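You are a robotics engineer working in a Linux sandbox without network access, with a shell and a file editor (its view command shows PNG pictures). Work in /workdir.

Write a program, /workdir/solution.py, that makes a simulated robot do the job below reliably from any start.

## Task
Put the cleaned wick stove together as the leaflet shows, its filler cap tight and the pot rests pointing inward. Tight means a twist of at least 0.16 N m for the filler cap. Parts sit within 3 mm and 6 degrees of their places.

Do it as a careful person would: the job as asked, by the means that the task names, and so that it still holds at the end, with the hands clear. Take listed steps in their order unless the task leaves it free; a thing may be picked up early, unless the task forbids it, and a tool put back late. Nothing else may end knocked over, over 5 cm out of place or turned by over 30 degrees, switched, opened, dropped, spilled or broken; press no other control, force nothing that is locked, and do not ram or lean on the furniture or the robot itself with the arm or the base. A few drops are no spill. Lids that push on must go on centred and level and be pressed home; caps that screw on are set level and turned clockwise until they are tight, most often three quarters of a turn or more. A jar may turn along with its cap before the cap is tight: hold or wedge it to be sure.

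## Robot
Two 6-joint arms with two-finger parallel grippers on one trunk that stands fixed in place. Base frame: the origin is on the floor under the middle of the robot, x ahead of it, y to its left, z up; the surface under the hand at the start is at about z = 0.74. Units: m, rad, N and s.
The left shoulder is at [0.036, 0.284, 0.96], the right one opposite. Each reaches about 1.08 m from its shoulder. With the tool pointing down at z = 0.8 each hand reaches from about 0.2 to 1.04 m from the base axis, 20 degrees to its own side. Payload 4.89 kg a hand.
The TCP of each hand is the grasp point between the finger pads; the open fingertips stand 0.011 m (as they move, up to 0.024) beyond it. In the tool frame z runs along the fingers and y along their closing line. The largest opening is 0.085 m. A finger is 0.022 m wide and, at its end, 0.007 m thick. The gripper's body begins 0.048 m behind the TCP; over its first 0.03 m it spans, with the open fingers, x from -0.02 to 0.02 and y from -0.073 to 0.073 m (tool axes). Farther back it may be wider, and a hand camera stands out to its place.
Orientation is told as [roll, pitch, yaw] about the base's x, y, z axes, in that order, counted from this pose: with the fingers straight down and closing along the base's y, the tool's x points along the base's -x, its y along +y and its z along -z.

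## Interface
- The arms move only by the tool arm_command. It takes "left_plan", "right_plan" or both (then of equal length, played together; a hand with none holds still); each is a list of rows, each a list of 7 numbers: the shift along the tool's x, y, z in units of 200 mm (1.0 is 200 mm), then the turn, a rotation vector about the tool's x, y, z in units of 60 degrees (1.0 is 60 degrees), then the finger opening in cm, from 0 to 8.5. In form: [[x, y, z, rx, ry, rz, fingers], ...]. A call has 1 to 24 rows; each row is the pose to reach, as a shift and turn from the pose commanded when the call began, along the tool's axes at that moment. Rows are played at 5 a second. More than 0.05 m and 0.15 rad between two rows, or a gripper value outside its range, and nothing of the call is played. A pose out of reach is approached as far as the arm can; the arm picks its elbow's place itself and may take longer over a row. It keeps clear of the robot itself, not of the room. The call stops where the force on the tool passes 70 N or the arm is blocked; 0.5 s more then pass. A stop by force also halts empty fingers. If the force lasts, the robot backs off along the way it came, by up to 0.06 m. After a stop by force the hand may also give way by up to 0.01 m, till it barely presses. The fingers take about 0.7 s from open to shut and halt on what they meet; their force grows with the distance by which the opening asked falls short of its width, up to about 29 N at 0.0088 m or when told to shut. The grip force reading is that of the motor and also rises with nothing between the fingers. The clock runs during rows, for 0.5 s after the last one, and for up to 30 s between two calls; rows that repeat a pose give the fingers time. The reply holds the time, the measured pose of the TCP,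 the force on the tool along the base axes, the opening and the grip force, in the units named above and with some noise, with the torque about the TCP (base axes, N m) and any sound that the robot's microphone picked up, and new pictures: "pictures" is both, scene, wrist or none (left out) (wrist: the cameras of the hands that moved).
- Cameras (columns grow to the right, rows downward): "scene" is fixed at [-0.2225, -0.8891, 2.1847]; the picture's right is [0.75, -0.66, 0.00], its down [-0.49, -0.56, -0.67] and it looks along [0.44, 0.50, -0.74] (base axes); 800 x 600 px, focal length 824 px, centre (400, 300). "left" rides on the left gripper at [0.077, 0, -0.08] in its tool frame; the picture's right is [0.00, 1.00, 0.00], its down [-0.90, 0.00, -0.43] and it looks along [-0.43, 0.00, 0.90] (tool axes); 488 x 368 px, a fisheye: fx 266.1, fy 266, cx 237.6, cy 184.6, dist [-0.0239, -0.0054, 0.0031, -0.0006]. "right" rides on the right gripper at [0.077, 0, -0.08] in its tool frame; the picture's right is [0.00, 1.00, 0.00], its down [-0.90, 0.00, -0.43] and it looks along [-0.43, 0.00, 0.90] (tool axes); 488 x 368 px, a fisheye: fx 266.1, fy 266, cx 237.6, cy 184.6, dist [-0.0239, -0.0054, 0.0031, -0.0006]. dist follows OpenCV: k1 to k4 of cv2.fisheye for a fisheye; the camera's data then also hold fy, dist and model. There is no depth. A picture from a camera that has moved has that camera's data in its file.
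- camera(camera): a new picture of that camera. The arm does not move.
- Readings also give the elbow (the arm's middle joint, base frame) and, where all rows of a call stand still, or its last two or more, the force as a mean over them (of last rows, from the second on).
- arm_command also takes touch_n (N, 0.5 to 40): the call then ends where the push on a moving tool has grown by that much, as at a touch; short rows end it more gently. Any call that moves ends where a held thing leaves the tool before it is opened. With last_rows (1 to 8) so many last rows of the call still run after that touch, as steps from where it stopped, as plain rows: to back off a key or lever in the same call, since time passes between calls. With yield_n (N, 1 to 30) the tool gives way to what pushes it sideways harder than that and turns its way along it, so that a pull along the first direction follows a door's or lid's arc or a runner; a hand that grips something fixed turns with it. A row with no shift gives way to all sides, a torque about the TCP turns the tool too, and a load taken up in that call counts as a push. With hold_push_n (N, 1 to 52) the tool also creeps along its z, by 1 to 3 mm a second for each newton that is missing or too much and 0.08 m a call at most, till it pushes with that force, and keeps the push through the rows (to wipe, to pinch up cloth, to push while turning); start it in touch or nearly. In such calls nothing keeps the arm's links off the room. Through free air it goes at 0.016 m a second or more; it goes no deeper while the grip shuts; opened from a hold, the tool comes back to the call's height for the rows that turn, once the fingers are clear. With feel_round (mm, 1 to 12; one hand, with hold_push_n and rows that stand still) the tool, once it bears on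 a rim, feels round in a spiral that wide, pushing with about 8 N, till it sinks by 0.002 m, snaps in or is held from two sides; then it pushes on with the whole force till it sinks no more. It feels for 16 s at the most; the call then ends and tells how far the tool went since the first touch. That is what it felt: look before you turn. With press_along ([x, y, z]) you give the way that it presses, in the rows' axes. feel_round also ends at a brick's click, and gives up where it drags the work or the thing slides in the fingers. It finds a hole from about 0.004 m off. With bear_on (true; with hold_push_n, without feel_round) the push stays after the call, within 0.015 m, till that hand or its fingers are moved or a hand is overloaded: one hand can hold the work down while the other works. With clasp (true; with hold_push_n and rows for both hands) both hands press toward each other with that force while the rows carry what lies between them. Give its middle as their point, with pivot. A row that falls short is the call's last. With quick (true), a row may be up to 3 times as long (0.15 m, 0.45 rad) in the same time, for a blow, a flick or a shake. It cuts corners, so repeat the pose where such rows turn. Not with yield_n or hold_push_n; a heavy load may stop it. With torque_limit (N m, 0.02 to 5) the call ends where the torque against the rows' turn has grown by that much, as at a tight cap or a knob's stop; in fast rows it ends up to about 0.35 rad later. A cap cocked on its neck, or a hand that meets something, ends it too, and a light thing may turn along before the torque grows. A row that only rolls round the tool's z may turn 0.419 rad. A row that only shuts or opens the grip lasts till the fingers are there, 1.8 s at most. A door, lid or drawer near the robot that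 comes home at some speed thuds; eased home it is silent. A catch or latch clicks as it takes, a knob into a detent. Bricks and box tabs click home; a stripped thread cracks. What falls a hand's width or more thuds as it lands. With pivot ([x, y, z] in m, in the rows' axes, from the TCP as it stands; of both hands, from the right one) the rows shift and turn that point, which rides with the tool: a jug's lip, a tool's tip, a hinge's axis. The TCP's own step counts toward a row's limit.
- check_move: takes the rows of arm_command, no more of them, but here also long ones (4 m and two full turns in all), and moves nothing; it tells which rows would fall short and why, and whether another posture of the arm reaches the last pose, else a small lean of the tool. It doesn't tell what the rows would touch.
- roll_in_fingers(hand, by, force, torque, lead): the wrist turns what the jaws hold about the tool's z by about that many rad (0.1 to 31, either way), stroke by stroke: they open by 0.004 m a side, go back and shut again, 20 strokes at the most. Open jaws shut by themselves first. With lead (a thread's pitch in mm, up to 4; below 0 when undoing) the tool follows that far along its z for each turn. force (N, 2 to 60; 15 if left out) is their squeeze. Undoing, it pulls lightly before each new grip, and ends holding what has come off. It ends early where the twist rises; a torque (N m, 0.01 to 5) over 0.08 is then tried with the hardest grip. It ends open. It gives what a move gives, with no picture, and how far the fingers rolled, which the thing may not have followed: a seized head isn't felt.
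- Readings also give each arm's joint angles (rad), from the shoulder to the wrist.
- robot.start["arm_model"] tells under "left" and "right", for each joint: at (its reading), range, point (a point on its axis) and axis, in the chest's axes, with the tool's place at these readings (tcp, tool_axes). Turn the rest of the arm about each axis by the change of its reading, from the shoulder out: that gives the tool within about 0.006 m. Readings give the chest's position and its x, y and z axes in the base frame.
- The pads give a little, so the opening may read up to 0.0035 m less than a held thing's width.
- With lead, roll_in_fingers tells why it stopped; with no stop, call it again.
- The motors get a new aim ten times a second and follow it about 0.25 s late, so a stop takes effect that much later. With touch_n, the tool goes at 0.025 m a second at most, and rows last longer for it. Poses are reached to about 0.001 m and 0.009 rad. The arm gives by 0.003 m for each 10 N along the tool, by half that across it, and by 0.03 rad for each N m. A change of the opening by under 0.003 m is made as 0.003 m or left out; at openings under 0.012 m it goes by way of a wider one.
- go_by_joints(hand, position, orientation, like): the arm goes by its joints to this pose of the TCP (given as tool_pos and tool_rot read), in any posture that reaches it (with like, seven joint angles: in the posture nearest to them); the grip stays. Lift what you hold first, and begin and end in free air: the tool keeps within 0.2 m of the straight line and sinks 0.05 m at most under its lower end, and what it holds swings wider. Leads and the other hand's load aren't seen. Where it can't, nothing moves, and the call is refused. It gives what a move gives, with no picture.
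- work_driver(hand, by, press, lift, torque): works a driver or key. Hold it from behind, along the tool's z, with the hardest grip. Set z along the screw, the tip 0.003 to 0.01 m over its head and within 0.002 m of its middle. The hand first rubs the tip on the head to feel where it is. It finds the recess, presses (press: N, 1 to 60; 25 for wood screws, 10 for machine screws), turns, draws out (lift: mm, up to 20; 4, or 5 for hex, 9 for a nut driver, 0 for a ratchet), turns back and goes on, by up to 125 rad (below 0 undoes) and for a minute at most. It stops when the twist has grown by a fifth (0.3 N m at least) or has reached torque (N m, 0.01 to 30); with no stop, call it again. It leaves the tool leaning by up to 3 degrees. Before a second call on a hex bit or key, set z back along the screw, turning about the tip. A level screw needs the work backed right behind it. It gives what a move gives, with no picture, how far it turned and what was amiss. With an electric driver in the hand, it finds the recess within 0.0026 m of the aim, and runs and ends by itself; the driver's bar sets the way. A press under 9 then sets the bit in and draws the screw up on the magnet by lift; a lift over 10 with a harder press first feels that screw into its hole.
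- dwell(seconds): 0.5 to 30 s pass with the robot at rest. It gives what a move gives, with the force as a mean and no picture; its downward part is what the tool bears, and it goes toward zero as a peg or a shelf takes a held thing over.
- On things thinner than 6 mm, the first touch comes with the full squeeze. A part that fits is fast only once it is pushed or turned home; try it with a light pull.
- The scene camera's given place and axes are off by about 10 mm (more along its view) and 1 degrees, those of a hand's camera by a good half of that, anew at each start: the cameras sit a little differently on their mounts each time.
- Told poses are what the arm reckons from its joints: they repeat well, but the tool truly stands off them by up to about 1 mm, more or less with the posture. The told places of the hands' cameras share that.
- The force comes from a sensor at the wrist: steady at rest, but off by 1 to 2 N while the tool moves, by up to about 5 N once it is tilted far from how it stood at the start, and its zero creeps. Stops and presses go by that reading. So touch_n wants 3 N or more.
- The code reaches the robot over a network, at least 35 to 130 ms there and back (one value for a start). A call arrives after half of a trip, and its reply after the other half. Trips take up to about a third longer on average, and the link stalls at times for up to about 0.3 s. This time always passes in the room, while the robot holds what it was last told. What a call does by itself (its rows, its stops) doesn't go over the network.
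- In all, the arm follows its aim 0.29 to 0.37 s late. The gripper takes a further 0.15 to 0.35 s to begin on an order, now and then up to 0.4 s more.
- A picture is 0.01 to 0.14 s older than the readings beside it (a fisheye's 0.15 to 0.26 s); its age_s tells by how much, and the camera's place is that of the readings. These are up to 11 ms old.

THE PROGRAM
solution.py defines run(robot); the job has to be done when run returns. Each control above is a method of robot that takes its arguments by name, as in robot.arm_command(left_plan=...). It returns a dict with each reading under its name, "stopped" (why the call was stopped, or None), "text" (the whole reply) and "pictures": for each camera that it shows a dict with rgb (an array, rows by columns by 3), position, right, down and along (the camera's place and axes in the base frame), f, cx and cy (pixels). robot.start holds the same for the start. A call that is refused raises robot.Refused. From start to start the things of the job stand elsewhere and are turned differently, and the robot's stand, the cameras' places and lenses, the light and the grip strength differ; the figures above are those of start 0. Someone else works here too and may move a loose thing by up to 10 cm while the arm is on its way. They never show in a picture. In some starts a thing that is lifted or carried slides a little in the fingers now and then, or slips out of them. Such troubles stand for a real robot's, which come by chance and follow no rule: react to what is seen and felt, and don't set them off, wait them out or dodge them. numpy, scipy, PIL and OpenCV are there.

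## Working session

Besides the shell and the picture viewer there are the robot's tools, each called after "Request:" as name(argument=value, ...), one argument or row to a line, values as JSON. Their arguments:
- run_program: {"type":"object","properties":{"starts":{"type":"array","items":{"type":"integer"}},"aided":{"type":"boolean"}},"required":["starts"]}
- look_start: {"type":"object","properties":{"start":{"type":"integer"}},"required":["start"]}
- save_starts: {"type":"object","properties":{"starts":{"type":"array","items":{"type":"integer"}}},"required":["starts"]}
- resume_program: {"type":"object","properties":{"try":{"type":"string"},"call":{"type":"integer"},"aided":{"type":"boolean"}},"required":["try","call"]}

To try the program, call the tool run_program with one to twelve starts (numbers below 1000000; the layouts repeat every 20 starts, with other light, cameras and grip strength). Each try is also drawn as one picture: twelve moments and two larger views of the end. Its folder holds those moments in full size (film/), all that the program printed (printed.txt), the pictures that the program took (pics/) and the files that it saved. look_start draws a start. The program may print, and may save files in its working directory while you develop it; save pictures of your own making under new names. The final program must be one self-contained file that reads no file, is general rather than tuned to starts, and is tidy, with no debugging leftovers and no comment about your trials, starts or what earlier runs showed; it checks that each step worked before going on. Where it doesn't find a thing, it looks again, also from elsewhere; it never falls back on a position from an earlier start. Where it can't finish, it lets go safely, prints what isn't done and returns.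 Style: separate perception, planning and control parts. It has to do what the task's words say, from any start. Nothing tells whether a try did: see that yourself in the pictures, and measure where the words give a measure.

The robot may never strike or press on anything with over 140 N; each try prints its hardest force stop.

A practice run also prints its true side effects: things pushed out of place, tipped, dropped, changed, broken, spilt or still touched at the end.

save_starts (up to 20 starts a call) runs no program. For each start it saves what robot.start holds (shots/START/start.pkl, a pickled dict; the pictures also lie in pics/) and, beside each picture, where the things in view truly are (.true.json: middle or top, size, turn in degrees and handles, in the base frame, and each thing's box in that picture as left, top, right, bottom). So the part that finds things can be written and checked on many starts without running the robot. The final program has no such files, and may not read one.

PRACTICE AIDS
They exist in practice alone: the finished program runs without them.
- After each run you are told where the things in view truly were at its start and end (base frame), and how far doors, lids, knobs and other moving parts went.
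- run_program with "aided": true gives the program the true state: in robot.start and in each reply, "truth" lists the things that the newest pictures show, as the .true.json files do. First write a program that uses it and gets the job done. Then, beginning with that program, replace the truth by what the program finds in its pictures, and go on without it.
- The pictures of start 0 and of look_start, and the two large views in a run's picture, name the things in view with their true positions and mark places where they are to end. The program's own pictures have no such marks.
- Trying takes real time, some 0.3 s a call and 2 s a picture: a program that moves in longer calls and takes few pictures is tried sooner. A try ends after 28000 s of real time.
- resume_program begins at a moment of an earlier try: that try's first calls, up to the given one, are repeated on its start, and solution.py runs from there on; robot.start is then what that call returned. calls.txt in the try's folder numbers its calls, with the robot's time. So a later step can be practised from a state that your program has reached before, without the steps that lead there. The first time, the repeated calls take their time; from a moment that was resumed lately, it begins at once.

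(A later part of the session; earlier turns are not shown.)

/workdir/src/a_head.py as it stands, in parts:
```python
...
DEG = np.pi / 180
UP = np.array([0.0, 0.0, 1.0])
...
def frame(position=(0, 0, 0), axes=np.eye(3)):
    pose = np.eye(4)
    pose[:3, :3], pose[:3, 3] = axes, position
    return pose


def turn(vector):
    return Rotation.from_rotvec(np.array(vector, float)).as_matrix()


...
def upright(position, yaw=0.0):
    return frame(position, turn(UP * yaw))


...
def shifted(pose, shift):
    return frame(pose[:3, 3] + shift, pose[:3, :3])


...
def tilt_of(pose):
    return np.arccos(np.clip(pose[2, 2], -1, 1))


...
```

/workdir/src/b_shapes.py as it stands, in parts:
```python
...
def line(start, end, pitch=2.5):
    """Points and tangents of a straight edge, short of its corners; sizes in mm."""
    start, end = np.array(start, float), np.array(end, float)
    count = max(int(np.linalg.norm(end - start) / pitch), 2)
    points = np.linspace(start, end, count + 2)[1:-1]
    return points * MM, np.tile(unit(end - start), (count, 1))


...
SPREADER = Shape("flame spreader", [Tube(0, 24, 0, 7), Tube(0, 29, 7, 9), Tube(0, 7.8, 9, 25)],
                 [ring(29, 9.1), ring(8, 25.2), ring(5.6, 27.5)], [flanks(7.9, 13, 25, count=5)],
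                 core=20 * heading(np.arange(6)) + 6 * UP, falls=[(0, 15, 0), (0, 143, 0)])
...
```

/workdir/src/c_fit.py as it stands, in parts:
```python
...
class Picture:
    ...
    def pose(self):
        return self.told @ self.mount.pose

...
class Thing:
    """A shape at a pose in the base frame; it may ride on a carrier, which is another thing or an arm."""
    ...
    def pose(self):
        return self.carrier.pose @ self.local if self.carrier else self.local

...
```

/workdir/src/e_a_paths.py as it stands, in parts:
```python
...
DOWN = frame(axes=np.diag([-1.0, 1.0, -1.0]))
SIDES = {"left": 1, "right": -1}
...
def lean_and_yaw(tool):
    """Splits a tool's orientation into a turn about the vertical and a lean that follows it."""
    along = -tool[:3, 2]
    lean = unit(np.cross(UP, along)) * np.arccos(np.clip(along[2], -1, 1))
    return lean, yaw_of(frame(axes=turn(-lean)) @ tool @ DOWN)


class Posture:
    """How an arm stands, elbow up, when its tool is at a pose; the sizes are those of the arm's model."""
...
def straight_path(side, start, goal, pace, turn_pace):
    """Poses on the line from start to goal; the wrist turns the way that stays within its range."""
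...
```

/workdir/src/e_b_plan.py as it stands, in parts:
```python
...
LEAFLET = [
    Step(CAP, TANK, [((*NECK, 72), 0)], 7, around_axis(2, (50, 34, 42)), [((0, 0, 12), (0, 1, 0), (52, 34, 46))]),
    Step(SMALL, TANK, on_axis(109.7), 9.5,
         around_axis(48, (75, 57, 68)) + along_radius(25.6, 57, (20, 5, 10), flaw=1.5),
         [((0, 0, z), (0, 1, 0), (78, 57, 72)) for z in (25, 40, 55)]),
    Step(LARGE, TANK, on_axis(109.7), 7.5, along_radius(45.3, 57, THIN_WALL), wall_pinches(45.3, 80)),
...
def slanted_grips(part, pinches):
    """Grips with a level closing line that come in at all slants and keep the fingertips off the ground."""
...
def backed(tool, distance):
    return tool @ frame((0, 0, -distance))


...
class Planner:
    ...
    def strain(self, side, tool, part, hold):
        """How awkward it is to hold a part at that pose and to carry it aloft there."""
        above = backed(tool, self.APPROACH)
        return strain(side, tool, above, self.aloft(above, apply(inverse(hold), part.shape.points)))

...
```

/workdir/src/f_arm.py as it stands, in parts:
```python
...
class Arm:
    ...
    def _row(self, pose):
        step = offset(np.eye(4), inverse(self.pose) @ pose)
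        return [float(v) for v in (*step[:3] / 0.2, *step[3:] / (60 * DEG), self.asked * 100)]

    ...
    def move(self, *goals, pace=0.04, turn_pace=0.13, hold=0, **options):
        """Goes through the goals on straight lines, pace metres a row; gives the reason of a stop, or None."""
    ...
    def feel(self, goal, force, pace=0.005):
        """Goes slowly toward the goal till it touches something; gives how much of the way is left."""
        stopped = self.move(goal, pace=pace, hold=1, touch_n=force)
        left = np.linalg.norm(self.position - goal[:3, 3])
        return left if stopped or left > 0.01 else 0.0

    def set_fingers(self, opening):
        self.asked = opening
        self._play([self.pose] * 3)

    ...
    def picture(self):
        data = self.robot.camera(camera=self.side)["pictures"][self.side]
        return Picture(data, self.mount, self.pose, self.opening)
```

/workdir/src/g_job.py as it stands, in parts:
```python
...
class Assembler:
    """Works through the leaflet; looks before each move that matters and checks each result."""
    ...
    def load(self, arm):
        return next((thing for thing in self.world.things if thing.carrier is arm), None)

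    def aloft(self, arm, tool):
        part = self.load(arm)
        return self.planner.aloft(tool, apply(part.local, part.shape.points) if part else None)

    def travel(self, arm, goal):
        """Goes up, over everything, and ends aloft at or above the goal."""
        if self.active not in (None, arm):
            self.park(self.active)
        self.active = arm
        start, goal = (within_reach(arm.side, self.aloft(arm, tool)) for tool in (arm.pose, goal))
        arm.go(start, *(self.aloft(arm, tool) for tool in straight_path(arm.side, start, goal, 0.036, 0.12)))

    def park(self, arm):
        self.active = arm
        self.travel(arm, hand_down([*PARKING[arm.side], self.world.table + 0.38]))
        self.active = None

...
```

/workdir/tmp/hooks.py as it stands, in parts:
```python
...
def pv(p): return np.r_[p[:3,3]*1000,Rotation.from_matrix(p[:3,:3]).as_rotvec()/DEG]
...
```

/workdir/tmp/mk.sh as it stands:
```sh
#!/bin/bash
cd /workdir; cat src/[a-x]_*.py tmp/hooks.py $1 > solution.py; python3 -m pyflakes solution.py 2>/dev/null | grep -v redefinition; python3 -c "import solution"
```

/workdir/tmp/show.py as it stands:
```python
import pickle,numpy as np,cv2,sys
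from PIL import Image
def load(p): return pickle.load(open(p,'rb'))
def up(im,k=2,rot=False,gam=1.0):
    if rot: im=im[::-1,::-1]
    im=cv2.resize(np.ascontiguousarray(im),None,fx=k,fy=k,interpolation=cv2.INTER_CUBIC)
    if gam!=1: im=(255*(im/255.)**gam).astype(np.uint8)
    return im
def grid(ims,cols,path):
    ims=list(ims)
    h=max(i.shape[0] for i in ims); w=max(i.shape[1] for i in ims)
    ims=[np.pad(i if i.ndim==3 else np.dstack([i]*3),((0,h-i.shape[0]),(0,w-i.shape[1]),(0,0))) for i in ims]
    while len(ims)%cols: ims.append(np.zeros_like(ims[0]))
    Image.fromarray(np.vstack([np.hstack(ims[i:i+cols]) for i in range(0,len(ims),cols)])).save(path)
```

Request:
run_program(
  starts=[204,205,206,207,208,209,210,211,232,233,234,235],
)

```text
start 204: the program ran to its end; ended at 695 s after 353 calls; force stops 0; side effects: none; picture: runs/025_start204/film.png
truly, at the start (base frame, m): stove tank middle [0.592, 0.033, 0.842], turned -87.0 degrees; small burner sleeve middle [0.533, -0.17, 0.784], turned 180.0 degrees; large burner sleeve middle [0.665, -0.188, 0.784], turned 180.0 degrees; flame spreader middle [0.359, -0.217, 0.753], turned 178.0 degrees; heat shield middle [0.663, -0.341, 0.783], turned -62.0 degrees; top plate middle [0.631, 0.371, 0.752], turned 77.0 degrees; pot rest middle [0.535, 0.234, 0.757], turned -179.0 degrees; pot rest middle [0.609, 0.229, 0.757], turned -4.0 degrees; pot rest middle [0.691, 0.224, 0.757], turned -4.0 degrees; filler cap middle [0.545, -0.356, 0.752], turned -13.0 degrees; orange tray middle [0.615, -0.27, 0.747], turned -90.0 degrees; brown tray middle [0.618, 0.337, 0.747], turned -94.0 degrees
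truly, at the end (base frame, m): stove tank middle [0.591, 0.033, 0.842], turned -87.0 degrees; small burner sleeve middle [0.591, 0.034, 0.89], turned 150.0 degrees; large burner sleeve middle [0.592, 0.034, 0.89], turned 137.0 degrees; flame spreader middle [0.592, 0.034, 0.936], turned 167.0 degrees; heat shield middle [0.591, 0.033, 0.889], turned -49.0 degrees; top plate middle [0.587, 0.042, 0.94], turned 33.0 degrees; pot rest middle [0.53, 0.029, 0.948], turned -177.0 degrees; pot rest middle [0.621, 0.088, 0.948], turned 63.0 degrees; pot rest middle [0.626, -0.019, 0.948], turned -56.0 degrees; filler cap middle [0.49, 0.027, 0.82], turned -10.0 degrees
Setback: the filler cap slid in the fingers.
The filler cap is tight at 0.41 N m.
The stove is put together.

start 205: the program ran to its end; ended at 912 s after 436 calls; force stops 0; side effects: none; picture: runs/025_start205/film.png
truly, at the start (base frame, m): stove tank middle [0.672, 0.035, 0.842], turned -88.0 degrees; small burner sleeve middle [0.583, -0.166, 0.784], turned -179.0 degrees; large burner sleeve middle [0.716, -0.183, 0.784], turned -179.0 degrees; flame spreader middle [0.484, -0.179, 0.753], turned 79.0 degrees; heat shield middle [0.712, -0.327, 0.783], turned -179.0 degrees; top plate middle [0.667, 0.373, 0.752], turned -82.0 degrees; pot rest middle [0.581, 0.232, 0.757], turned 0.0 degrees; pot rest middle [0.663, 0.232, 0.757], turned 0.0 degrees; pot rest middle [0.745, 0.232, 0.757], turned 0.0 degrees; filler cap middle [0.577, -0.371, 0.752], turned -179.0 degrees; orange tray middle [0.666, -0.265, 0.747], turned -89.0 degrees; brown tray middle [0.665, 0.34, 0.747], turned -90.0 degrees
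truly, at the end (base frame, m): stove tank middle [0.743, 0.027, 0.842], turned -88.0 degrees; small burner sleeve middle [0.744, 0.027, 0.89], turned -123.0 degrees; large burner sleeve middle [0.744, 0.027, 0.89], turned -133.0 degrees; flame spreader middle [0.744, 0.026, 0.936], turned 96.0 degrees; heat shield middle [0.744, 0.026, 0.889], turned -165.0 degrees; top plate middle [0.738, 0.017, 0.94], turned 152.0 degrees; pot rest middle [0.682, 0.024, 0.948], turned -178.0 degrees; pot rest middle [0.776, -0.026, 0.948], turned -58.0 degrees; pot rest middle [0.772, 0.081, 0.948], turned 62.0 degrees; filler cap middle [0.642, 0.023, 0.82], turned -133.0 degrees
Setback: the views of the tank don't agree.
Setback: the tank isn't to be seen.
Setback: the tank was lost from sight.
Setback: the tank was lost from sight.
The filler cap is tight at 0.39 N m.
Setback: the pot rest slid in the fingers.
The stove is put together.

start 206: the program ran to its end; ended at 737 s after 353 calls; force stops 0; side effects: none; picture: runs/025_start206/film.png
truly, at the start (base frame, m): stove tank middle [0.593, 0.09, 0.842], turned -86.0 degrees; small burner sleeve middle [0.533, -0.12, 0.784], turned 180.0 degrees; large burner sleeve middle [0.665, -0.138, 0.784], turned 180.0 degrees; flame spreader middle [0.376, -0.194, 0.753], turned 93.0 degrees; heat shield middle [0.66, -0.282, 0.783], turned 180.0 degrees; top plate middle [0.617, 0.423, 0.752], turned -82.0 degrees; pot rest middle [0.531, 0.282, 0.757], turned 0.0 degrees; pot rest middle [0.613, 0.282, 0.757], turned 0.0 degrees; pot rest middle [0.695, 0.282, 0.757], turned 0.0 degrees; filler cap middle [0.556, -0.3, 0.752], turned 94.0 degrees; brown tray middle [0.615, 0.39, 0.747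], turned -90.0 degrees; orange tray middle [0.615, -0.22, 0.747], turned -90.0 degrees; stove leaflet middle [0.901, 0.367, 0.873], turned -87.0 degrees
truly, at the end (base frame, m): stove tank middle [0.592, 0.09, 0.842], turned -86.0 degrees; small burner sleeve middle [0.593, 0.092, 0.89], turned -131.0 degrees; large burner sleeve middle [0.592, 0.091, 0.89], turned 139.0 degrees; flame spreader middle [0.593, 0.091, 0.936], turned 142.0 degrees; heat shield middle [0.592, 0.091, 0.889], turned -177.0 degrees; top plate middle [0.603, 0.091, 0.94], turned -86.0 degrees; pot rest middle [0.62, 0.146, 0.948], turned 63.0 degrees; pot rest middle [0.531, 0.086, 0.948], turned -176.0 degrees; pot rest middle [0.626, 0.039, 0.948], turned -56.0 degrees; filler cap middle [0.492, 0.084, 0.82], turned 86.0 degrees
The filler cap is tight at 0.28 N m.
The stove is put together.

start 207: the program ran to its end; ended at 741 s after 362 calls; force stops 0; side effects: none; picture: runs/025_start207/film.png
truly, at the start (base frame, m): stove tank middle [0.619, 0.068, 0.842], turned -90.0 degrees; small burner sleeve middle [0.533, -0.12, 0.784], turned 180.0 degrees; large burner sleeve middle [0.7, -0.143, 0.784], turned -98.0 degrees; flame spreader middle [0.539, -0.194, 0.757], turned 93.0 degrees; heat shield middle [0.66, -0.282, 0.783], turned 180.0 degrees; top plate middle [0.627, 0.417, 0.752], turned -85.0 degrees; pot rest middle [0.532, 0.281, 0.757], turned -3.0 degrees; pot rest middle [0.614, 0.276, 0.757], turned -3.0 degrees; pot rest middle [0.696, 0.271, 0.757], turned -3.0 degrees; filler cap middle [0.547, -0.342, 0.752], turned 107.0 degrees; brown tray middle [0.622, 0.383, 0.747], turned -93.0 degrees; orange tray middle [0.615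, -0.22, 0.747], turned -90.0 degrees; stove leaflet middle [0.907, 0.428, 0.873], turned -89.0 degrees
truly, at the end (base frame, m): stove tank middle [0.618, 0.068, 0.842], turned -90.0 degrees; small burner sleeve middle [0.619, 0.068, 0.89], turned -120.0 degrees; large burner sleeve middle [0.618, 0.069, 0.89], turned -127.0 degrees; flame spreader middle [0.619, 0.068, 0.936], turned 92.0 degrees; heat shield middle [0.618, 0.068, 0.889], turned -179.0 degrees; top plate middle [0.63, 0.068, 0.94], turned -90.0 degrees; pot rest middle [0.65, 0.015, 0.948], turned -59.0 degrees; pot rest middle [0.65, 0.122, 0.948], turned 59.0 degrees; pot rest middle [0.558, 0.068, 0.948], turned 180.0 degrees; filler cap middle [0.517, 0.068, 0.82], turned 32.0 degrees
The filler cap is tight at 0.29 N m.
Setback: the flame spreader isn't where it was.
The stove is put together.

start 208: the program ran to its end; ended at 717 s after 335 calls; force stops 0; side effects: none; picture: runs/025_start208/film.png
truly, at the start (base frame, m): stove tank middle [0.606, 0.133, 0.842], turned -85.0 degrees; small burner sleeve middle [0.533, -0.07, 0.784], turned 180.0 degrees; large burner sleeve middle [0.665, -0.088, 0.784], turned 180.0 degrees; flame spreader middle [0.435, -0.095, 0.753], turned -151.0 degrees; heat shield middle [0.659, -0.251, 0.783], turned 98.0 degrees; top plate middle [0.62, 0.475, 0.752], turned -82.0 degrees; pot rest middle [0.533, 0.334, 0.757], turned 0.0 degrees; pot rest middle [0.615, 0.334, 0.757], turned 0.0 degrees; pot rest middle [0.697, 0.333, 0.757], turned 0.0 degrees; filler cap middle [0.525, -0.275, 0.752], turned 180.0 degrees; orange tray middle [0.615, -0.17, 0.747], turned -90.0 degrees; brown tray middle [0.618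, 0.442, 0.747], turned -90.0 degrees
truly, at the end (base frame, m): stove tank middle [0.606, 0.133, 0.842], turned -85.0 degrees; small burner sleeve middle [0.606, 0.133, 0.89], turned -130.0 degrees; large burner sleeve middle [0.605, 0.135, 0.89], turned -175.0 degrees; flame spreader middle [0.607, 0.134, 0.936], turned -131.0 degrees; heat shield middle [0.606, 0.133, 0.889], turned 105.0 degrees; top plate middle [0.617, 0.134, 0.94], turned -85.0 degrees; pot rest middle [0.633, 0.19, 0.948], turned 65.0 degrees; pot rest middle [0.545, 0.128, 0.948], turned -175.0 degrees; pot rest middle [0.642, 0.083, 0.948], turned -55.0 degrees; filler cap middle [0.505, 0.125, 0.82], turned -126.0 degrees
The filler cap is tight at 0.28 N m.
The stove is put together.

start 209: the program ran to its end; ended at 679 s after 335 calls; force stops 0; side effects: none; picture: runs/025_start209/film.png
truly, at the start (base frame, m): stove tank middle [0.624, 0.088, 0.842], turned -88.0 degrees; small burner sleeve middle [0.533, -0.12, 0.784], turned 180.0 degrees; large burner sleeve middle [0.665, -0.138, 0.784], turned 180.0 degrees; flame spreader middle [0.385, -0.212, 0.753], turned 95.0 degrees; heat shield middle [0.66, -0.282, 0.783], turned 180.0 degrees; top plate middle [0.617, 0.423, 0.752], turned -82.0 degrees; pot rest middle [0.531, 0.282, 0.757], turned 0.0 degrees; pot rest middle [0.613, 0.282, 0.757], turned 0.0 degrees; pot rest middle [0.695, 0.282, 0.757], turned 0.0 degrees; filler cap middle [0.539, -0.297, 0.752], turned -45.0 degrees; orange tray middle [0.615, -0.22, 0.747], turned -90.0 degrees; brown tray middle [0.615, 0.39, 0.747], turned -90.0 degrees; stove leaflet middle [0.868, 0.352, 0.873], turned -91.0 degrees
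truly, at the end (base frame, m): stove tank middle [0.624, 0.088, 0.842], turned -88.0 degrees; small burner sleeve middle [0.625, 0.089, 0.89], turned -133.0 degrees; large burner sleeve middle [0.624, 0.089, 0.89], turned 137.0 degrees; flame spreader middle [0.625, 0.088, 0.936], turned 143.0 degrees; heat shield middle [0.623, 0.088, 0.889], turned -177.0 degrees; top plate middle [0.634, 0.087, 0.94], turned -88.0 degrees; pot rest middle [0.653, 0.141, 0.948], turned 62.0 degrees; pot rest middle [0.563, 0.085, 0.948], turned -178.0 degrees; pot rest middle [0.657, 0.035, 0.948], turned -57.0 degrees; filler cap middle [0.523, 0.084, 0.82], turned -43.0 degrees
The filler cap is tight at 0.42 N m.
The stove is put together.

start 210: the program ran to its end; ended at 740 s after 356 calls; force stops 0; side effects: none; picture: runs/025_start210/film.png
truly, at the start (base frame, m): stove tank middle [0.679, 0.043, 0.842], turned -91.0 degrees; small burner sleeve middle [0.604, -0.168, 0.784], turned 176.0 degrees; large burner sleeve middle [0.734, -0.196, 0.784], turned 176.0 degrees; flame spreader middle [0.59, -0.306, 0.757], turned 24.0 degrees; heat shield middle [0.718, -0.339, 0.783], turned 176.0 degrees; top plate middle [0.669, 0.372, 0.752], turned -80.0 degrees; pot rest middle [0.588, 0.228, 0.757], turned 2.0 degrees; pot rest middle [0.67, 0.23, 0.757], turned 2.0 degrees; pot rest middle [0.752, 0.233, 0.757], turned 2.0 degrees; filler cap middle [0.618, -0.382, 0.752], turned -3.0 degrees; orange tray middle [0.678, -0.274, 0.747], turned -94.0 degrees; brown tray middle [0.668, 0.338, 0.747], turned -88.0 degrees
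truly, at the end (base frame, m): stove tank middle [0.678, 0.044, 0.842], turned -92.0 degrees; small burner sleeve middle [0.679, 0.045, 0.89], turned 159.0 degrees; large burner sleeve middle [0.678, 0.046, 0.89], turned -142.0 degrees; flame spreader middle [0.679, 0.044, 0.936], turned 23.0 degrees; heat shield middle [0.678, 0.045, 0.889], turned -171.0 degrees; top plate middle [0.673, 0.035, 0.94], turned 148.0 degrees; pot rest middle [0.707, -0.011, 0.948], turned -62.0 degrees; pot rest middle [0.617, 0.045, 0.948], turned 178.0 degrees; pot rest middle [0.711, 0.097, 0.948], turned 58.0 degrees; filler cap middle [0.577, 0.048, 0.82], turned -68.0 degrees
The filler cap is tight at 0.36 N m.
The stove is put together.

start 211: the program ran to its end; ended at 703 s after 355 calls; force stops 0; side effects: none; picture: runs/025_start211/film.png
truly, at the start (base frame, m): stove tank middle [0.619, 0.097, 0.842], turned -90.0 degrees; small burner sleeve middle [0.563, -0.115, 0.784], turned -174.0 degrees; large burner sleeve middle [0.696, -0.119, 0.784], turned -174.0 degrees; flame spreader middle [0.443, -0.202, 0.753], turned -168.0 degrees; heat shield middle [0.707, -0.263, 0.783], turned -174.0 degrees; top plate middle [0.622, 0.429, 0.752], turned -81.0 degrees; pot rest middle [0.537, 0.286, 0.757], turned 1.0 degrees; pot rest middle [0.619, 0.288, 0.757], turned 1.0 degrees; pot rest middle [0.701, 0.289, 0.757], turned 1.0 degrees; filler cap middle [0.577, -0.32, 0.752], turned -174.0 degrees; orange tray middle [0.655, -0.206, 0.747], turned -84.0 degrees; brown tray middle [0.62, 0.396, 0.747], turned -89.0 degrees; stove leaflet middle [0.895, 0.349, 0.873], turned -85.0 degrees
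truly, at the end (base frame, m): stove tank middle [0.619, 0.097, 0.842], turned -90.0 degrees; small burner sleeve middle [0.62, 0.098, 0.89], turned -145.0 degrees; large burner sleeve middle [0.619, 0.098, 0.89], turned -145.0 degrees; flame spreader middle [0.619, 0.097, 0.936], turned -124.0 degrees; heat shield middle [0.618, 0.097, 0.889], turned -172.0 degrees; top plate middle [0.63, 0.097, 0.94], turned -90.0 degrees; pot rest middle [0.65, 0.044, 0.948], turned -60.0 degrees; pot rest middle [0.558, 0.097, 0.948], turned -180.0 degrees; pot rest middle [0.65, 0.15, 0.948], turned 60.0 degrees; filler cap middle [0.518, 0.098, 0.82], turned -129.0 degrees
The filler cap is tight at 0.34 N m.
Setback: the large burner sleeve isn't where it was.
The stove is put together.

start 232: the program ran to its end; ended at 663 s after 316 calls; force stops 0; side effects: none; picture: runs/025_start232/film.png
truly, at the start (base frame, m): stove tank middle [0.629, -0.02, 0.842], turned -93.0 degrees; small burner sleeve middle [0.533, -0.22, 0.784], turned 180.0 degrees; large burner sleeve middle [0.665, -0.238, 0.784], turned 180.0 degrees; flame spreader middle [0.356, -0.268, 0.753], turned 174.0 degrees; heat shield middle [0.675, -0.385, 0.783], turned -109.0 degrees; top plate middle [0.623, 0.313, 0.752], turned -83.0 degrees; pot rest middle [0.535, 0.173, 0.757], turned -1.0 degrees; pot rest middle [0.617, 0.172, 0.757], turned -1.0 degrees; pot rest middle [0.699, 0.17, 0.757], turned -1.0 degrees; filler cap middle [0.547, -0.397, 0.752], turned -27.0 degrees; brown tray middle [0.62, 0.279, 0.747], turned -91.0 degrees; orange tray middle [0.615, -0.32, 0.747], turned -90.0 degrees
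truly, at the end (base frame, m): stove tank middle [0.629, -0.021, 0.842], turned -93.0 degrees; small burner sleeve middle [0.629, -0.02, 0.89], turned 163.0 degrees; large burner sleeve middle [0.63, -0.021, 0.89], turned -142.0 degrees; flame spreader middle [0.29, -0.28, 0.754], turned 177.0 degrees; heat shield middle [0.675, -0.385, 0.783], turned -109.0 degrees; top plate middle [0.623, 0.313, 0.752], turned -83.0 degrees; pot rest middle [0.535, 0.173, 0.757], turned -1.0 degrees; pot rest middle [0.617, 0.172, 0.757], turned -1.0 degrees; pot rest middle [0.699, 0.17, 0.757], turned -1.0 degrees; filler cap middle [0.529, -0.015, 0.82], turned -11.0 degrees
The filler cap is tight at 0.30 N m.
Setback: the fingers didn't get the flame spreader.
Setback: the fingers didn't get the flame spreader.
Setback: the left arm refused a move: row 1 steps farther than a row can; nothing moved.
Setback: the left arm refused a move: row 1 steps farther than a row can; nothing moved.
Setback: the fingers didn't get the flame spreader.
Setback: the left hand didn't get where it should: out of reach.
Setback: the fingers didn't get the flame spreader.
Setback: the left arm refused a move: row 1 steps farther than a row can; nothing moved.
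Not done: flame spreader, heat shield, top plate, pot rest, pot rest, pot rest, the last look-over

start 233: the program ran to its end; ended at 739 s after 366 calls; force stops 0; side effects: none; picture: runs/025_start233/film.png
truly, at the start (base frame, m): stove tank middle [0.654, -0.006, 0.842], turned -93.0 degrees; small burner sleeve middle [0.599, -0.218, 0.784], turned -176.0 degrees; large burner sleeve middle [0.731, -0.227, 0.784], turned -176.0 degrees; flame spreader middle [0.447, -0.284, 0.753], turned 60.0 degrees; heat shield middle [0.736, -0.371, 0.783], turned -176.0 degrees; top plate middle [0.667, 0.323, 0.752], turned -82.0 degrees; pot rest middle [0.581, 0.182, 0.757], turned 0.0 degrees; pot rest middle [0.663, 0.182, 0.757], turned 0.0 degrees; pot rest middle [0.745, 0.182, 0.757], turned 0.0 degrees; filler cap middle [0.623, -0.402, 0.752], turned -61.0 degrees; brown tray middle [0.665, 0.29, 0.747], turned -90.0 degrees; orange tray middle [0.687, -0.312, 0.747], turned -86.0 degrees; stove leaflet middle [0.93, 0.345, 0.873], turned -93.0 degrees
truly, at the end (base frame, m): stove tank middle [0.654, -0.005, 0.842], turned -93.0 degrees; small burner sleeve middle [0.654, -0.004, 0.89], turned -180.0 degrees; large burner sleeve middle [0.653, -0.004, 0.89], turned -135.0 degrees; flame spreader middle [0.655, -0.005, 0.936], turned 56.0 degrees; heat shield middle [0.653, -0.005, 0.889], turned -169.0 degrees; top plate middle [0.648, -0.014, 0.94], turned 147.0 degrees; pot rest middle [0.592, -0.002, 0.948], turned 177.0 degrees; pot rest middle [0.682, -0.061, 0.948], turned -63.0 degrees; pot rest middle [0.687, 0.046, 0.948], turned 57.0 degrees; filler cap middle [0.553, 0.0, 0.82], turned -61.0 degrees
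The filler cap is tight at 0.29 N m.
Setback: the fingers didn't get the pot rest.
The stove is put together.

start 234: the program ran to its end; ended at 700 s after 339 calls; force stops 0; side effects: none; picture: runs/025_start234/film.png
truly, at the start (base frame, m): stove tank middle [0.618, 0.132, 0.842], turned -88.0 degrees; small burner sleeve middle [0.537, -0.066, 0.784], turned 178.0 degrees; large burner sleeve middle [0.668, -0.09, 0.784], turned 178.0 degrees; flame spreader middle [0.529, -0.197, 0.757], turned -90.0 degrees; heat shield middle [0.657, -0.233, 0.783], turned 178.0 degrees; top plate middle [0.614, 0.464, 0.752], turned -81.0 degrees; pot rest middle [0.53, 0.321, 0.757], turned 1.0 degrees; pot rest middle [0.612, 0.322, 0.757], turned 1.0 degrees; pot rest middle [0.694, 0.323, 0.757], turned 1.0 degrees; filler cap middle [0.545, -0.296, 0.752], turned -36.0 degrees; orange tray middle [0.615, -0.17, 0.747], turned -92.0 degrees; brown tray middle [0.613, 0.43, 0.747], turned -89.0 degrees
truly, at the end (base frame, m): stove tank middle [0.618, 0.132, 0.842], turned -88.0 degrees; small burner sleeve middle [0.618, 0.131, 0.89], turned -136.0 degrees; large burner sleeve middle [0.618, 0.134, 0.89], turned 179.0 degrees; flame spreader middle [0.619, 0.132, 0.936], turned -74.0 degrees; heat shield middle [0.618, 0.133, 0.889], turned 179.0 degrees; top plate middle [0.629, 0.133, 0.94], turned -88.0 degrees; pot rest middle [0.647, 0.187, 0.948], turned 62.0 degrees; pot rest middle [0.557, 0.13, 0.948], turned -178.0 degrees; pot rest middle [0.651, 0.081, 0.948], turned -58.0 degrees; filler cap middle [0.517, 0.129, 0.82], turned 55.0 degrees
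The filler cap is tight at 0.30 N m.
The stove is put together.

start 235: the program ran to its end; ended at 717 s after 354 calls; force stops 0; side effects: none; picture: runs/025_start235/film.png
truly, at the start (base frame, m): stove tank middle [0.722, 0.121, 0.842], turned -91.0 degrees; small burner sleeve middle [0.633, -0.07, 0.784], turned 180.0 degrees; large burner sleeve middle [0.765, -0.088, 0.784], turned 180.0 degrees; flame spreader middle [0.548, -0.119, 0.753], turned -175.0 degrees; heat shield middle [0.76, -0.232, 0.783], turned 180.0 degrees; top plate middle [0.717, 0.481, 0.752], turned -85.0 degrees; pot rest middle [0.624, 0.343, 0.757], turned -3.0 degrees; pot rest middle [0.706, 0.34, 0.757], turned -3.0 degrees; pot rest middle [0.788, 0.336, 0.757], turned -3.0 degrees; filler cap middle [0.625, -0.275, 0.752], turned 180.0 degrees; orange tray middle [0.715, -0.17, 0.747], turned -90.0 degrees; brown tray middle [0.713, 0.447, 0.747], turned -93.0 degrees
truly, at the end (base frame, m): stove tank middle [0.722, 0.121, 0.842], turned -91.0 degrees; small burner sleeve middle [0.723, 0.12, 0.89], turned -136.0 degrees; large burner sleeve middle [0.722, 0.122, 0.89], turned 150.0 degrees; flame spreader middle [0.724, 0.12, 0.936], turned -176.0 degrees; heat shield middle [0.722, 0.121, 0.889], turned -168.0 degrees; top plate middle [0.717, 0.112, 0.94], turned 149.0 degrees; pot rest middle [0.752, 0.067, 0.948], turned -61.0 degrees; pot rest middle [0.66, 0.122, 0.948], turned 179.0 degrees; pot rest middle [0.754, 0.174, 0.948], turned 59.0 degrees; filler cap middle [0.621, 0.122, 0.82], turned 122.0 degrees
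The filler cap is tight at 0.40 N m.
The stove is put together.
```

```bash
cd /workdir && cp solution.py solution_v6.py && tmp/mk.sh
```

```text
(no output)
```

Request:
run_program(
  starts=[205,232],
)

```text
start 205: the program ran to its end; ended at 705 s after 358 calls; force stops 0; side effects: none; picture: runs/026_start205/film.png
truly, at the start (base frame, m): stove tank middle [0.672, 0.035, 0.842], turned -88.0 degrees; small burner sleeve middle [0.583, -0.166, 0.784], turned -179.0 degrees; large burner sleeve middle [0.716, -0.183, 0.784], turned -179.0 degrees; flame spreader middle [0.484, -0.179, 0.753], turned 79.0 degrees; heat shield middle [0.712, -0.327, 0.783], turned -179.0 degrees; top plate middle [0.667, 0.373, 0.752], turned -82.0 degrees; pot rest middle [0.581, 0.232, 0.757], turned 0.0 degrees; pot rest middle [0.663, 0.232, 0.757], turned 0.0 degrees; pot rest middle [0.745, 0.232, 0.757], turned 0.0 degrees; filler cap middle [0.577, -0.371, 0.752], turned -179.0 degrees; orange tray middle [0.666, -0.265, 0.747], turned -89.0 degrees; brown tray middle [0.665, 0.34, 0.747], turned -90.0 degrees
truly, at the end (base frame, m): stove tank middle [0.672, 0.034, 0.842], turned -88.0 degrees; small burner sleeve middle [0.672, 0.035, 0.89], turned 169.0 degrees; large burner sleeve middle [0.671, 0.036, 0.89], turned -132.0 degrees; flame spreader middle [0.673, 0.034, 0.936], turned 97.0 degrees; heat shield middle [0.672, 0.035, 0.889], turned -164.0 degrees; top plate middle [0.667, 0.025, 0.94], turned 152.0 degrees; pot rest middle [0.7, 0.088, 0.948], turned 62.0 degrees; pot rest middle [0.61, 0.032, 0.948], turned -178.0 degrees; pot rest middle [0.704, -0.018, 0.948], turned -59.0 degrees; filler cap middle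 [0.571, 0.032, 0.82], turned -130.0 degrees
The filler cap is tight at 0.30 N m.
Setback: the fingers didn't get the pot rest.
The stove is put together.

start 232: the program ran to its end; ended at 717 s after 354 calls; force stops 0; side effects: none; picture: runs/026_start232/film.png
truly, at the start (base frame, m): stove tank middle [0.629, -0.02, 0.842], turned -93.0 degrees; small burner sleeve middle [0.533, -0.22, 0.784], turned 180.0 degrees; large burner sleeve middle [0.665, -0.238, 0.784], turned 180.0 degrees; flame spreader middle [0.356, -0.268, 0.753], turned 174.0 degrees; heat shield middle [0.675, -0.385, 0.783], turned -109.0 degrees; top plate middle [0.623, 0.313, 0.752], turned -83.0 degrees; pot rest middle [0.535, 0.173, 0.757], turned -1.0 degrees; pot rest middle [0.617, 0.172, 0.757], turned -1.0 degrees; pot rest middle [0.699, 0.17, 0.757], turned -1.0 degrees; filler cap middle [0.547, -0.397, 0.752], turned -27.0 degrees; brown tray middle [0.62, 0.279, 0.747], turned -91.0 degrees; orange tray middle [0.615, -0.32, 0.747], turned -90.0 degrees
truly, at the end (base frame, m): stove tank middle [0.63, -0.021, 0.842], turned -93.0 degrees; small burner sleeve middle [0.63, -0.02, 0.89], turned 162.0 degrees; large burner sleeve middle [0.629, -0.02, 0.89], turned -138.0 degrees; flame spreader middle [0.632, -0.02, 0.936], turned -128.0 degrees; heat shield middle [0.63, -0.021, 0.889], turned -97.0 degrees; top plate middle [0.624, -0.03, 0.94], turned 147.0 degrees; pot rest middle [0.657, -0.077, 0.948], turned -63.0 degrees; pot rest middle [0.569, -0.018, 0.948], turned 177.0 degrees; pot rest middle [0.663, 0.031, 0.948], turned 57.0 degrees; filler cap middle [0.529, -0.015, 0.82], turned -14.0 degrees
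The filler cap is tight at 0.28 N m.
Setback: the fingers didn't get the flame spreader.
The stove is put together.
```

```bash
cd /workdir && ls runs/025_start232/pics | grep png | tr '\n' ' ' | sed 's/.png//g'; echo; python3 - <<'E'
import json,glob,numpy as np
np.set_printoptions(precision=3,suppress=True)
fs=sorted(glob.glob('runs/025_start232/pics/*.json'))
print(json.load(open(fs[-1])).keys())
for f in fs[-36:]:
    d=json.load(open(f)); print(f.split('/')[-1][:-5],np.array(d['position']),np.array(d['along']))
E
```

```text
000_left 000_right 000_scene 004_left 006_left 009_left 012_left 015_left 017_left 020_left 023_left 025_left 027_left 030_left 034_right 037_right 039_right 043_right 045_right 048_right 051_right 053_right 055_right 058_right 061_right 065_right 071_right 074_right 079_right 086_right 188_right 190_right 194_right 199_right 201_right 205_right 211_right 214_right 216_right 220_right 225_right 227_right 231_right 237_right 240_right 242_right 246_right 253_right 255_right 257_right 260_right 263_right 271_right 273_right 275_right 278_left 286_right 288_right 290_right 294_left 303_right 305_right 307_right 309_right 312_right 320_right 322_right 324_right 334_right 336_right 338_right 340_right 343_right 351_right 353_right 355_right 358_left 
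dict_keys(['position', 'right', 'down', 'along', 'f', 'cx', 'cy', 'fy', 'dist', 'model', 'age_s'])
227_right [ 0.548 -0.064  1.142] [ 0.435 -0.022 -0.9  ]
231_right [ 0.55  -0.063  1.034] [ 0.427 -0.019 -0.904]
237_right [ 0.55  -0.063  1.014] [ 0.435 -0.023 -0.9  ]
240_right [ 0.55  -0.063  1.064] [ 0.434 -0.024 -0.9  ]
242_right [ 0.279 -0.271  1.082] [ 0.426  0.002 -0.905]
246_right [ 0.277 -0.27   0.906] [ 0.431 -0.006 -0.902]
253_right [ 0.357 -0.269  1.13 ] [ 0.432 -0.003 -0.902]
255_right [ 0.273 -0.18   1.131] [ 0.427  0.002 -0.904]
257_right [ 0.273 -0.359  1.131] [ 0.436 -0.005 -0.9  ]
260_right [ 0.256 -0.28   1.101] [ 0.175  0.    -0.985]
263_right [ 0.256 -0.28   0.917] [ 0.182  0.    -0.983]
271_right [ 0.311 -0.242  1.13 ] [ 0.376 -0.208 -0.903]
273_right [ 0.282 -0.153  1.13 ] [ 0.384 -0.205 -0.9  ]
275_right [ 0.282 -0.333  1.131] [ 0.377 -0.205 -0.903]
278_left [ 0.181 -0.281  1.06 ] [ 0.649 -0.    -0.76 ]
286_right [ 0.288 -0.319  1.13 ] [ 0.376  0.205 -0.904]
288_right [ 0.282 -0.228  1.131] [ 0.377  0.205 -0.903]
290_right [ 0.284 -0.408  1.131] [ 0.376  0.206 -0.904]
294_left [ 0.33  -0.281  1.101] [-0.181  0.001 -0.984]
303_right [ 0.28 -0.28  1.13] [ 0.427  0.    -0.904]
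305_right [ 0.273 -0.191  1.131] [ 0.428 -0.004 -0.904]
307_right [ 0.273 -0.37   1.13 ] [ 0.427 -0.003 -0.904]
309_right [ 0.337 -0.282  1.113] [-0.328  0.002 -0.945]
312_right [ 0.338 -0.281  0.917] [-0.339  0.005 -0.941]
320_right [ 0.312 -0.244  1.131] [ 0.378 -0.208 -0.902]
322_right [ 0.281 -0.154  1.13 ] [ 0.379 -0.208 -0.902]
324_right [ 0.283 -0.334  1.13 ] [ 0.38  -0.204 -0.902]
334_right [ 0.282 -0.227  1.13 ] [ 0.379  0.202 -0.903]
336_right [ 0.282 -0.138  1.131] [ 0.378  0.209 -0.902]
338_right [ 0.282 -0.317  1.13 ] [ 0.379  0.204 -0.903]
340_right [ 0.254 -0.284  1.1  ] [ 0.18   0.005 -0.984]
343_right [ 0.254 -0.282  0.917] [ 0.18   0.005 -0.984]
351_right [ 0.296 -0.282  1.131] [ 0.432 -0.002 -0.902]
353_right [ 0.273 -0.191  1.13 ] [ 0.432 -0.002 -0.902]
355_right [ 0.274 -0.371  1.13 ] [ 0.431 -0.001 -0.902]
358_left [ 0.178 -0.283  1.062] [ 0.648  0.002 -0.761]
```

View /workdir/runs/025_start232/film.png

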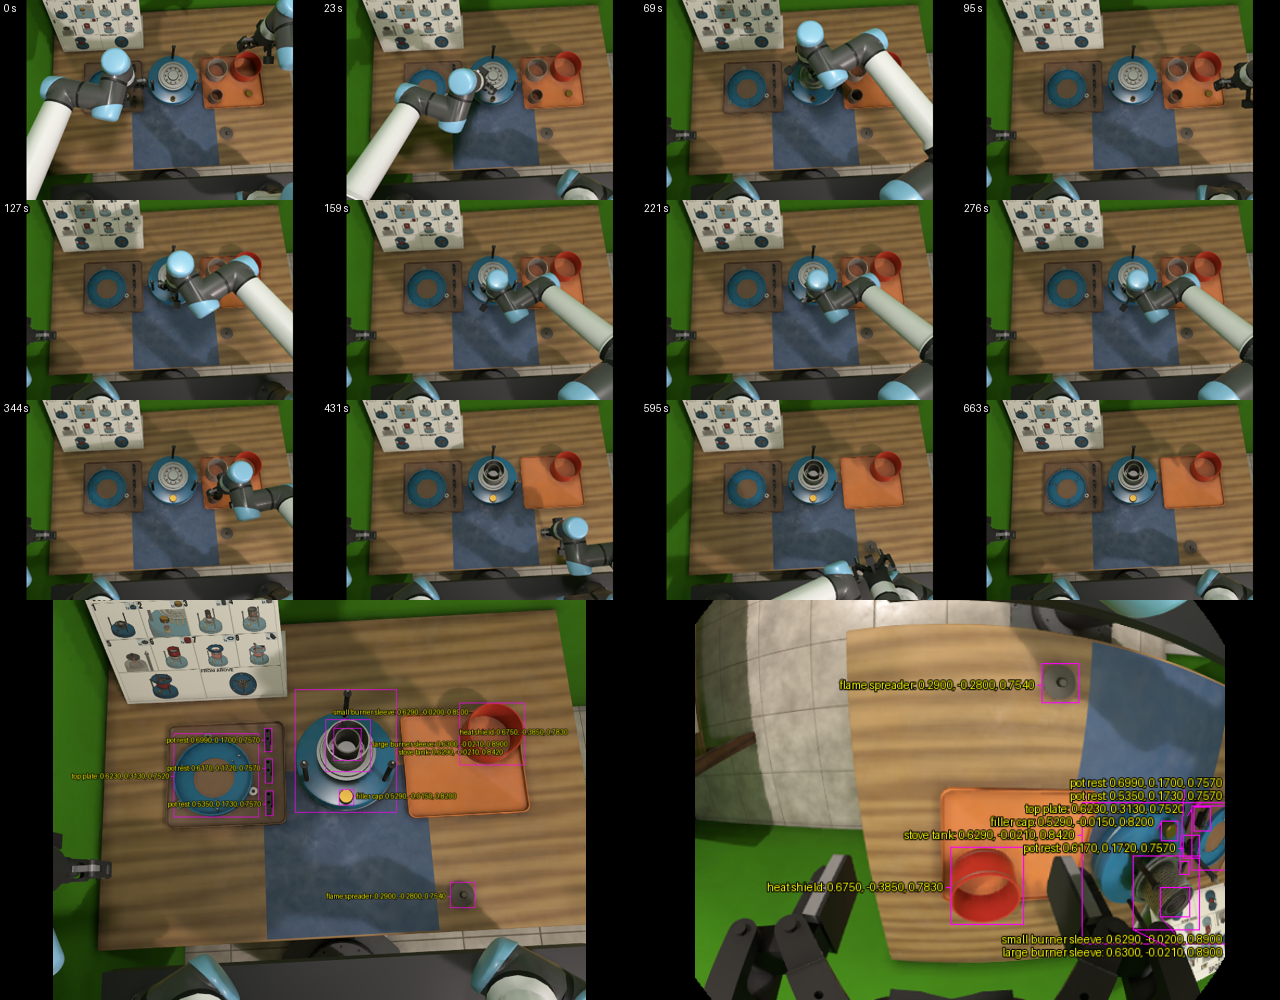

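```bash
cd /workdir && tail -3 runs/025_start232/calls.txt; cat > tmp/x_reach.py <<'E'
def run(robot):
    A=Assembler(robot); out=[]
    for side in SIDES:
        A.park(A.arms[side])
    rng=np.random.default_rng(0)
    for side in SIDES:
        arm=A.arms[side]
        for k in range(450):
            x,y=rng.uniform(0.23,0.55),rng.uniform(-0.55,0.6); yaw=rng.uniform(-np.pi,np.pi); pitch=rng.choice([0,0,0,1])*rng.uniform(-60,60)*DEG
            tool=frame((x,y,0.77),turn(UP*yaw)@turn([0,pitch,0]))@DOWN
            if abs(Posture(side,tool).roll)>2.9 or Posture(side,tool).stretch>0.8 or Posture(side,tool).bend<0.4: continue
            above=backed(tool,0.05); high=A.planner.aloft(above); start=A.planner.aloft(arm.pose)
            path=straight_path(side,start,high,0.12,0.5)[-20:]+[above,tool]
            try: r=robot.check_move(**{side+'_plan':[arm._row(p) for p in path]}); t=r['text']
            except robot.Refused as e: t='REFUSED '+str(e)
            out.append((side,tool,len(path),t))
    pickle.dump(out,open('reach.pkl','wb'))
    for o in out[:3]: print(o[3][:300])
    arm=A.arms['right']; part=Thing(SPREADER,upright((0.289,-0.280,0.741)))
    for slant in (0,15,-15):
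        g=[g for g in slanted_grips(part,LEAFLET[3].pinches) if abs(tilt_of(part.pose@g.pose@DOWN)-abs(slant)*DEG)<0.01 and (part.pose@g.pose)[0,2]*slant>=0 and (part.pose@g.pose)[1,1]>0][0]
        tool=part.pose@g.pose; arm.asked=g.opening
        try:
            A.travel(arm,backed(tool,0.05)); arm.feel(backed(tool,0.05),5); left=arm.feel(tool,5); arm.set_fingers(0)
            print(slant,pv(tool@DOWN),'left',left,'opening',arm.opening*1000); arm.picture(); arm.set_fingers(g.opening); arm.move(backed(tool,0.05),hold=2)
        except Setback as e: print(slant,e)
    pickle.dump(LOG,open('log.pkl','wb'))
E
tmp/mk.sh tmp/x_reach.py
```

```text
311 655.2 s arm_command
312 657.7 s arm_command
313 663.2 s arm_command
```

Request:
resume_program(
  try="runs/025_start232",
  call=257,
)

```text
start 232: the program ran to its end; ended at 649 s after 726 calls; force stops 0; side effects: none; picture: runs/027_start232/film.png
truly, at the start (base frame, m): stove tank middle [0.629, -0.02, 0.842], turned -93.0 degrees; small burner sleeve middle [0.533, -0.22, 0.784], turned 180.0 degrees; large burner sleeve middle [0.665, -0.238, 0.784], turned 180.0 degrees; flame spreader middle [0.356, -0.268, 0.753], turned 174.0 degrees; heat shield middle [0.675, -0.385, 0.783], turned -109.0 degrees; top plate middle [0.623, 0.313, 0.752], turned -83.0 degrees; pot rest middle [0.535, 0.173, 0.757], turned -1.0 degrees; pot rest middle [0.617, 0.172, 0.757], turned -1.0 degrees; pot rest middle [0.699, 0.17, 0.757], turned -1.0 degrees; filler cap middle [0.547, -0.397, 0.752], turned -27.0 degrees; brown tray middle [0.62, 0.279, 0.747], turned -91.0 degrees; orange tray middle [0.615, -0.32, 0.747], turned -90.0 degrees
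truly, at the end (base frame, m): stove tank middle [0.629, -0.021, 0.842], turned -93.0 degrees; small burner sleeve middle [0.629, -0.02, 0.89], turned 163.0 degrees; large burner sleeve middle [0.63, -0.021, 0.89], turned -142.0 degrees; flame spreader middle [0.292, -0.28, 0.754], turned 173.0 degrees; heat shield middle [0.675, -0.385, 0.783], turned -109.0 degrees; top plate middle [0.623, 0.313, 0.752], turned -83.0 degrees; pot rest middle [0.535, 0.173, 0.757], turned -1.0 degrees; pot rest middle [0.617, 0.172, 0.757], turned -1.0 degrees; pot rest middle [0.699, 0.17, 0.757], turned -1.0 degrees; filler cap middle [0.529, -0.015, 0.82], turned -11.0 degrees; orange tray middle [0.615, -0.32, 0.747], turned -90.0 degrees
every row is in reach
every row is in reach
every row is in reach
0 [ 289.  -280.   770.9    0.     0.     0. ] left 0.01773558882901253 opening 0.0
15 the right arm refused a move: row 1 steps farther than a row can; nothing moved
-15 [ 291.9 -280.   773.1    0.    15.     0. ] left 0.0 opening 16.0
```

```bash
cd /workdir/tmp && cat > v4.py <<'E'
from dev import *
import re,collections
R=load('/workdir/runs/027_start232/reach.pkl'); C=collections.Counter()
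rows=[]
for side,tool,n,t in R:
    ok='every row is in reach' in t
    why=tuple(sorted(set(re.findall(r'row \d+: ([^;)]*)',t)))) if not ok else ()
    C[(side,why if not ok else 'ok')]+=1
    first=min([int(k) for k in re.findall(r'row (\d+):',t)],default=0)
    rows.append((side,tool,ok,why,first-n,t))
for k,v in C.most_common(): print(v,k)
print([r[5][:300] for r in rows if not r[2]][:2])
import matplotlib; matplotlib.use('Agg'); import matplotlib.pyplot as plt
f,ax=plt.subplots(2,2,figsize=(13,8))
for j,side in enumerate(SIDES):
    for s,tool,ok,why,k,t in rows:
        if s!=side: continue
        P=Posture(s,tool); w=P.joints[0]; mine=np.isfinite(strain(s,tool,backed(tool,0.05),shifted(backed(tool,0.05),UP*0.2)))
        c='g' if ok else 'r' if 'other arm' in str(why) else 'b' if 'itself' in str(why) or 'own' in str(why) else 'k'
        ax[0,j].plot(w[1],w[0],'o' if mine else 'x',color=c,ms=5)
        e=P.joints[2]; ax[1,j].plot(e[1],e[0],'o' if mine else 'x',color=c,ms=5)
    ax[0,j].set_title(side+' wrist'); ax[1,j].set_title('forearm end')
    for a in ax[:,j]: a.set_xlim(0.8,-0.8); a.grid()
plt.tight_layout(); plt.savefig('a.png',dpi=80)
E
python3 v4.py
```

```text
274 ('left', 'ok')
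259 ('right', 'ok')
35 ('right', ("the arm would meet the robot's body",))
29 ('left', ("the arm would meet the robot's body",))
29 ('left', ('joint 6 at its end (1 is at the shoulder',))
28 ('left', ('the arm would meet the other arm',))
28 ('right', ('the arm would meet the other arm',))
19 ('right', ('joint 6 at its end (1 is at the shoulder',))
2 ('right', ('joint 3 at its end (1 is at the shoulder',))
["left hand would fall short: row 4 (row 4: the arm would meet the robot's body; short by 0.048 m and 0.0 rad; no clear posture reaches the last pose from here; it does with the tool turned by [-0.262, -0.035, 0.0] rad about the base axes)", 'left hand would fall short: row 8, 9 (row 8: the arm would meet the other arm; short by 0.185 m and 0.0 rad; no clear posture reaches the last pose from here; it does with the tool turned by [-0.419, 0.14, -0.279] rad about the base axes)']Traceback (most recent call last):
  File "/workdir/tmp/v4.py", line 13, in <module>
    import matplotlib; matplotlib.use('Agg'); import matplotlib.pyplot as plt
    ^^^^^^^^^^^^^^^^^
ModuleNotFoundError: No module named 'matplotlib'
```

View /workdir/tmp/a.png

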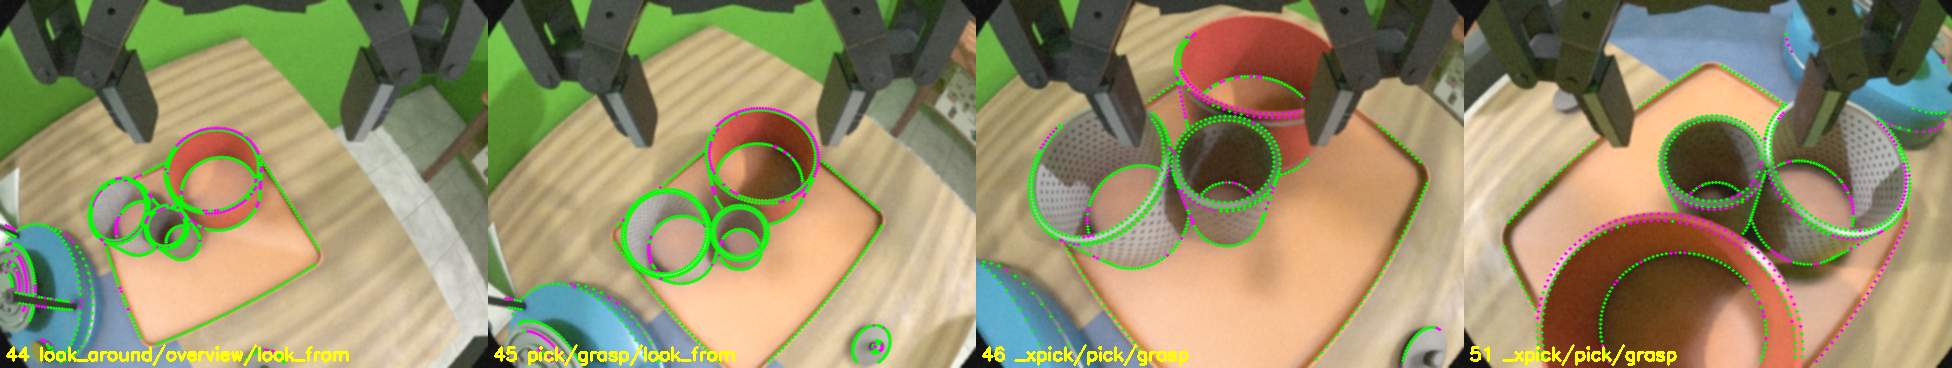

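```bash
cd /workdir/tmp && python3 - <<'E'
s=open('v4.py').read(); s=s[:s.index('for k,v in C')]
s+='''
ims=[]
for k3 in (0,2):
  for side in SIDES:
    im=np.full((380,760,3),255,np.uint8); px=lambda p:(int(380-p[1]*500),int(350-p[0]*500))
    for v in np.arange(-0.7,0.8,0.1): cv2.line(im,px((0,v)),px((0.7,v)),(225,)*3); cv2.putText(im,'%.1f'%v,px((-0.04,v+0.03)),0,0.35,(0,0,0))
    for v in np.arange(0,0.8,0.1): cv2.line(im,px((v,-0.75)),px((v,0.75)),(225,)*3)
    for s,tool,ok,why,k,t in rows:
        if s!=side or 'joint 6' in str(why): continue
        P=Posture(s,tool); w=P.joints[k3]; mine=np.isfinite(strain(s,tool,backed(tool,0.05),shifted(backed(tool,0.05),UP*0.2)))
        c=(0,170,0) if ok else (255,0,0) if 'other arm' in str(why) else (0,0,255) if 'body' in str(why) else (0,0,0)
        cv2.circle(im,px(w),4,c,-1 if mine else 1)
    cv2.putText(im,side+(' wrist',0,' forearm end')[k3],(5,15),0,0.5,(0,0,0)); ims.append(im)
grid(ims,2,'/workdir/tmp/a.png')
J=[(s,Posture(s,tool).roll,k,lean_and_yaw(tool)[1]) for s,tool,ok,why,k,t in rows if 'joint 6' in str(why)]
print([(s[0],round(float(r),1),k) for s,r,k,y in J][::3])
'''
open('v4.py','w').write(s)
E
python3 v4.py
```

```text
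[('l', 2.7, -2), ('l', -2.8, -3), ('l', -2.4, -2), ('l', 2.8, -2), ('l', -2.6, -2), ('l', -2.4, -2), ('l', 2.3, -2), ('l', -2.9, -3), ('l', -2.9, -3), ('l', -2.9, -2), ('r', 2.9, -2), ('r', -2.7, -2), ('r', 2.9, -3), ('r', 2.7, -2), ('r', -2.9, -2), ('r', -2.8, -3)]
```

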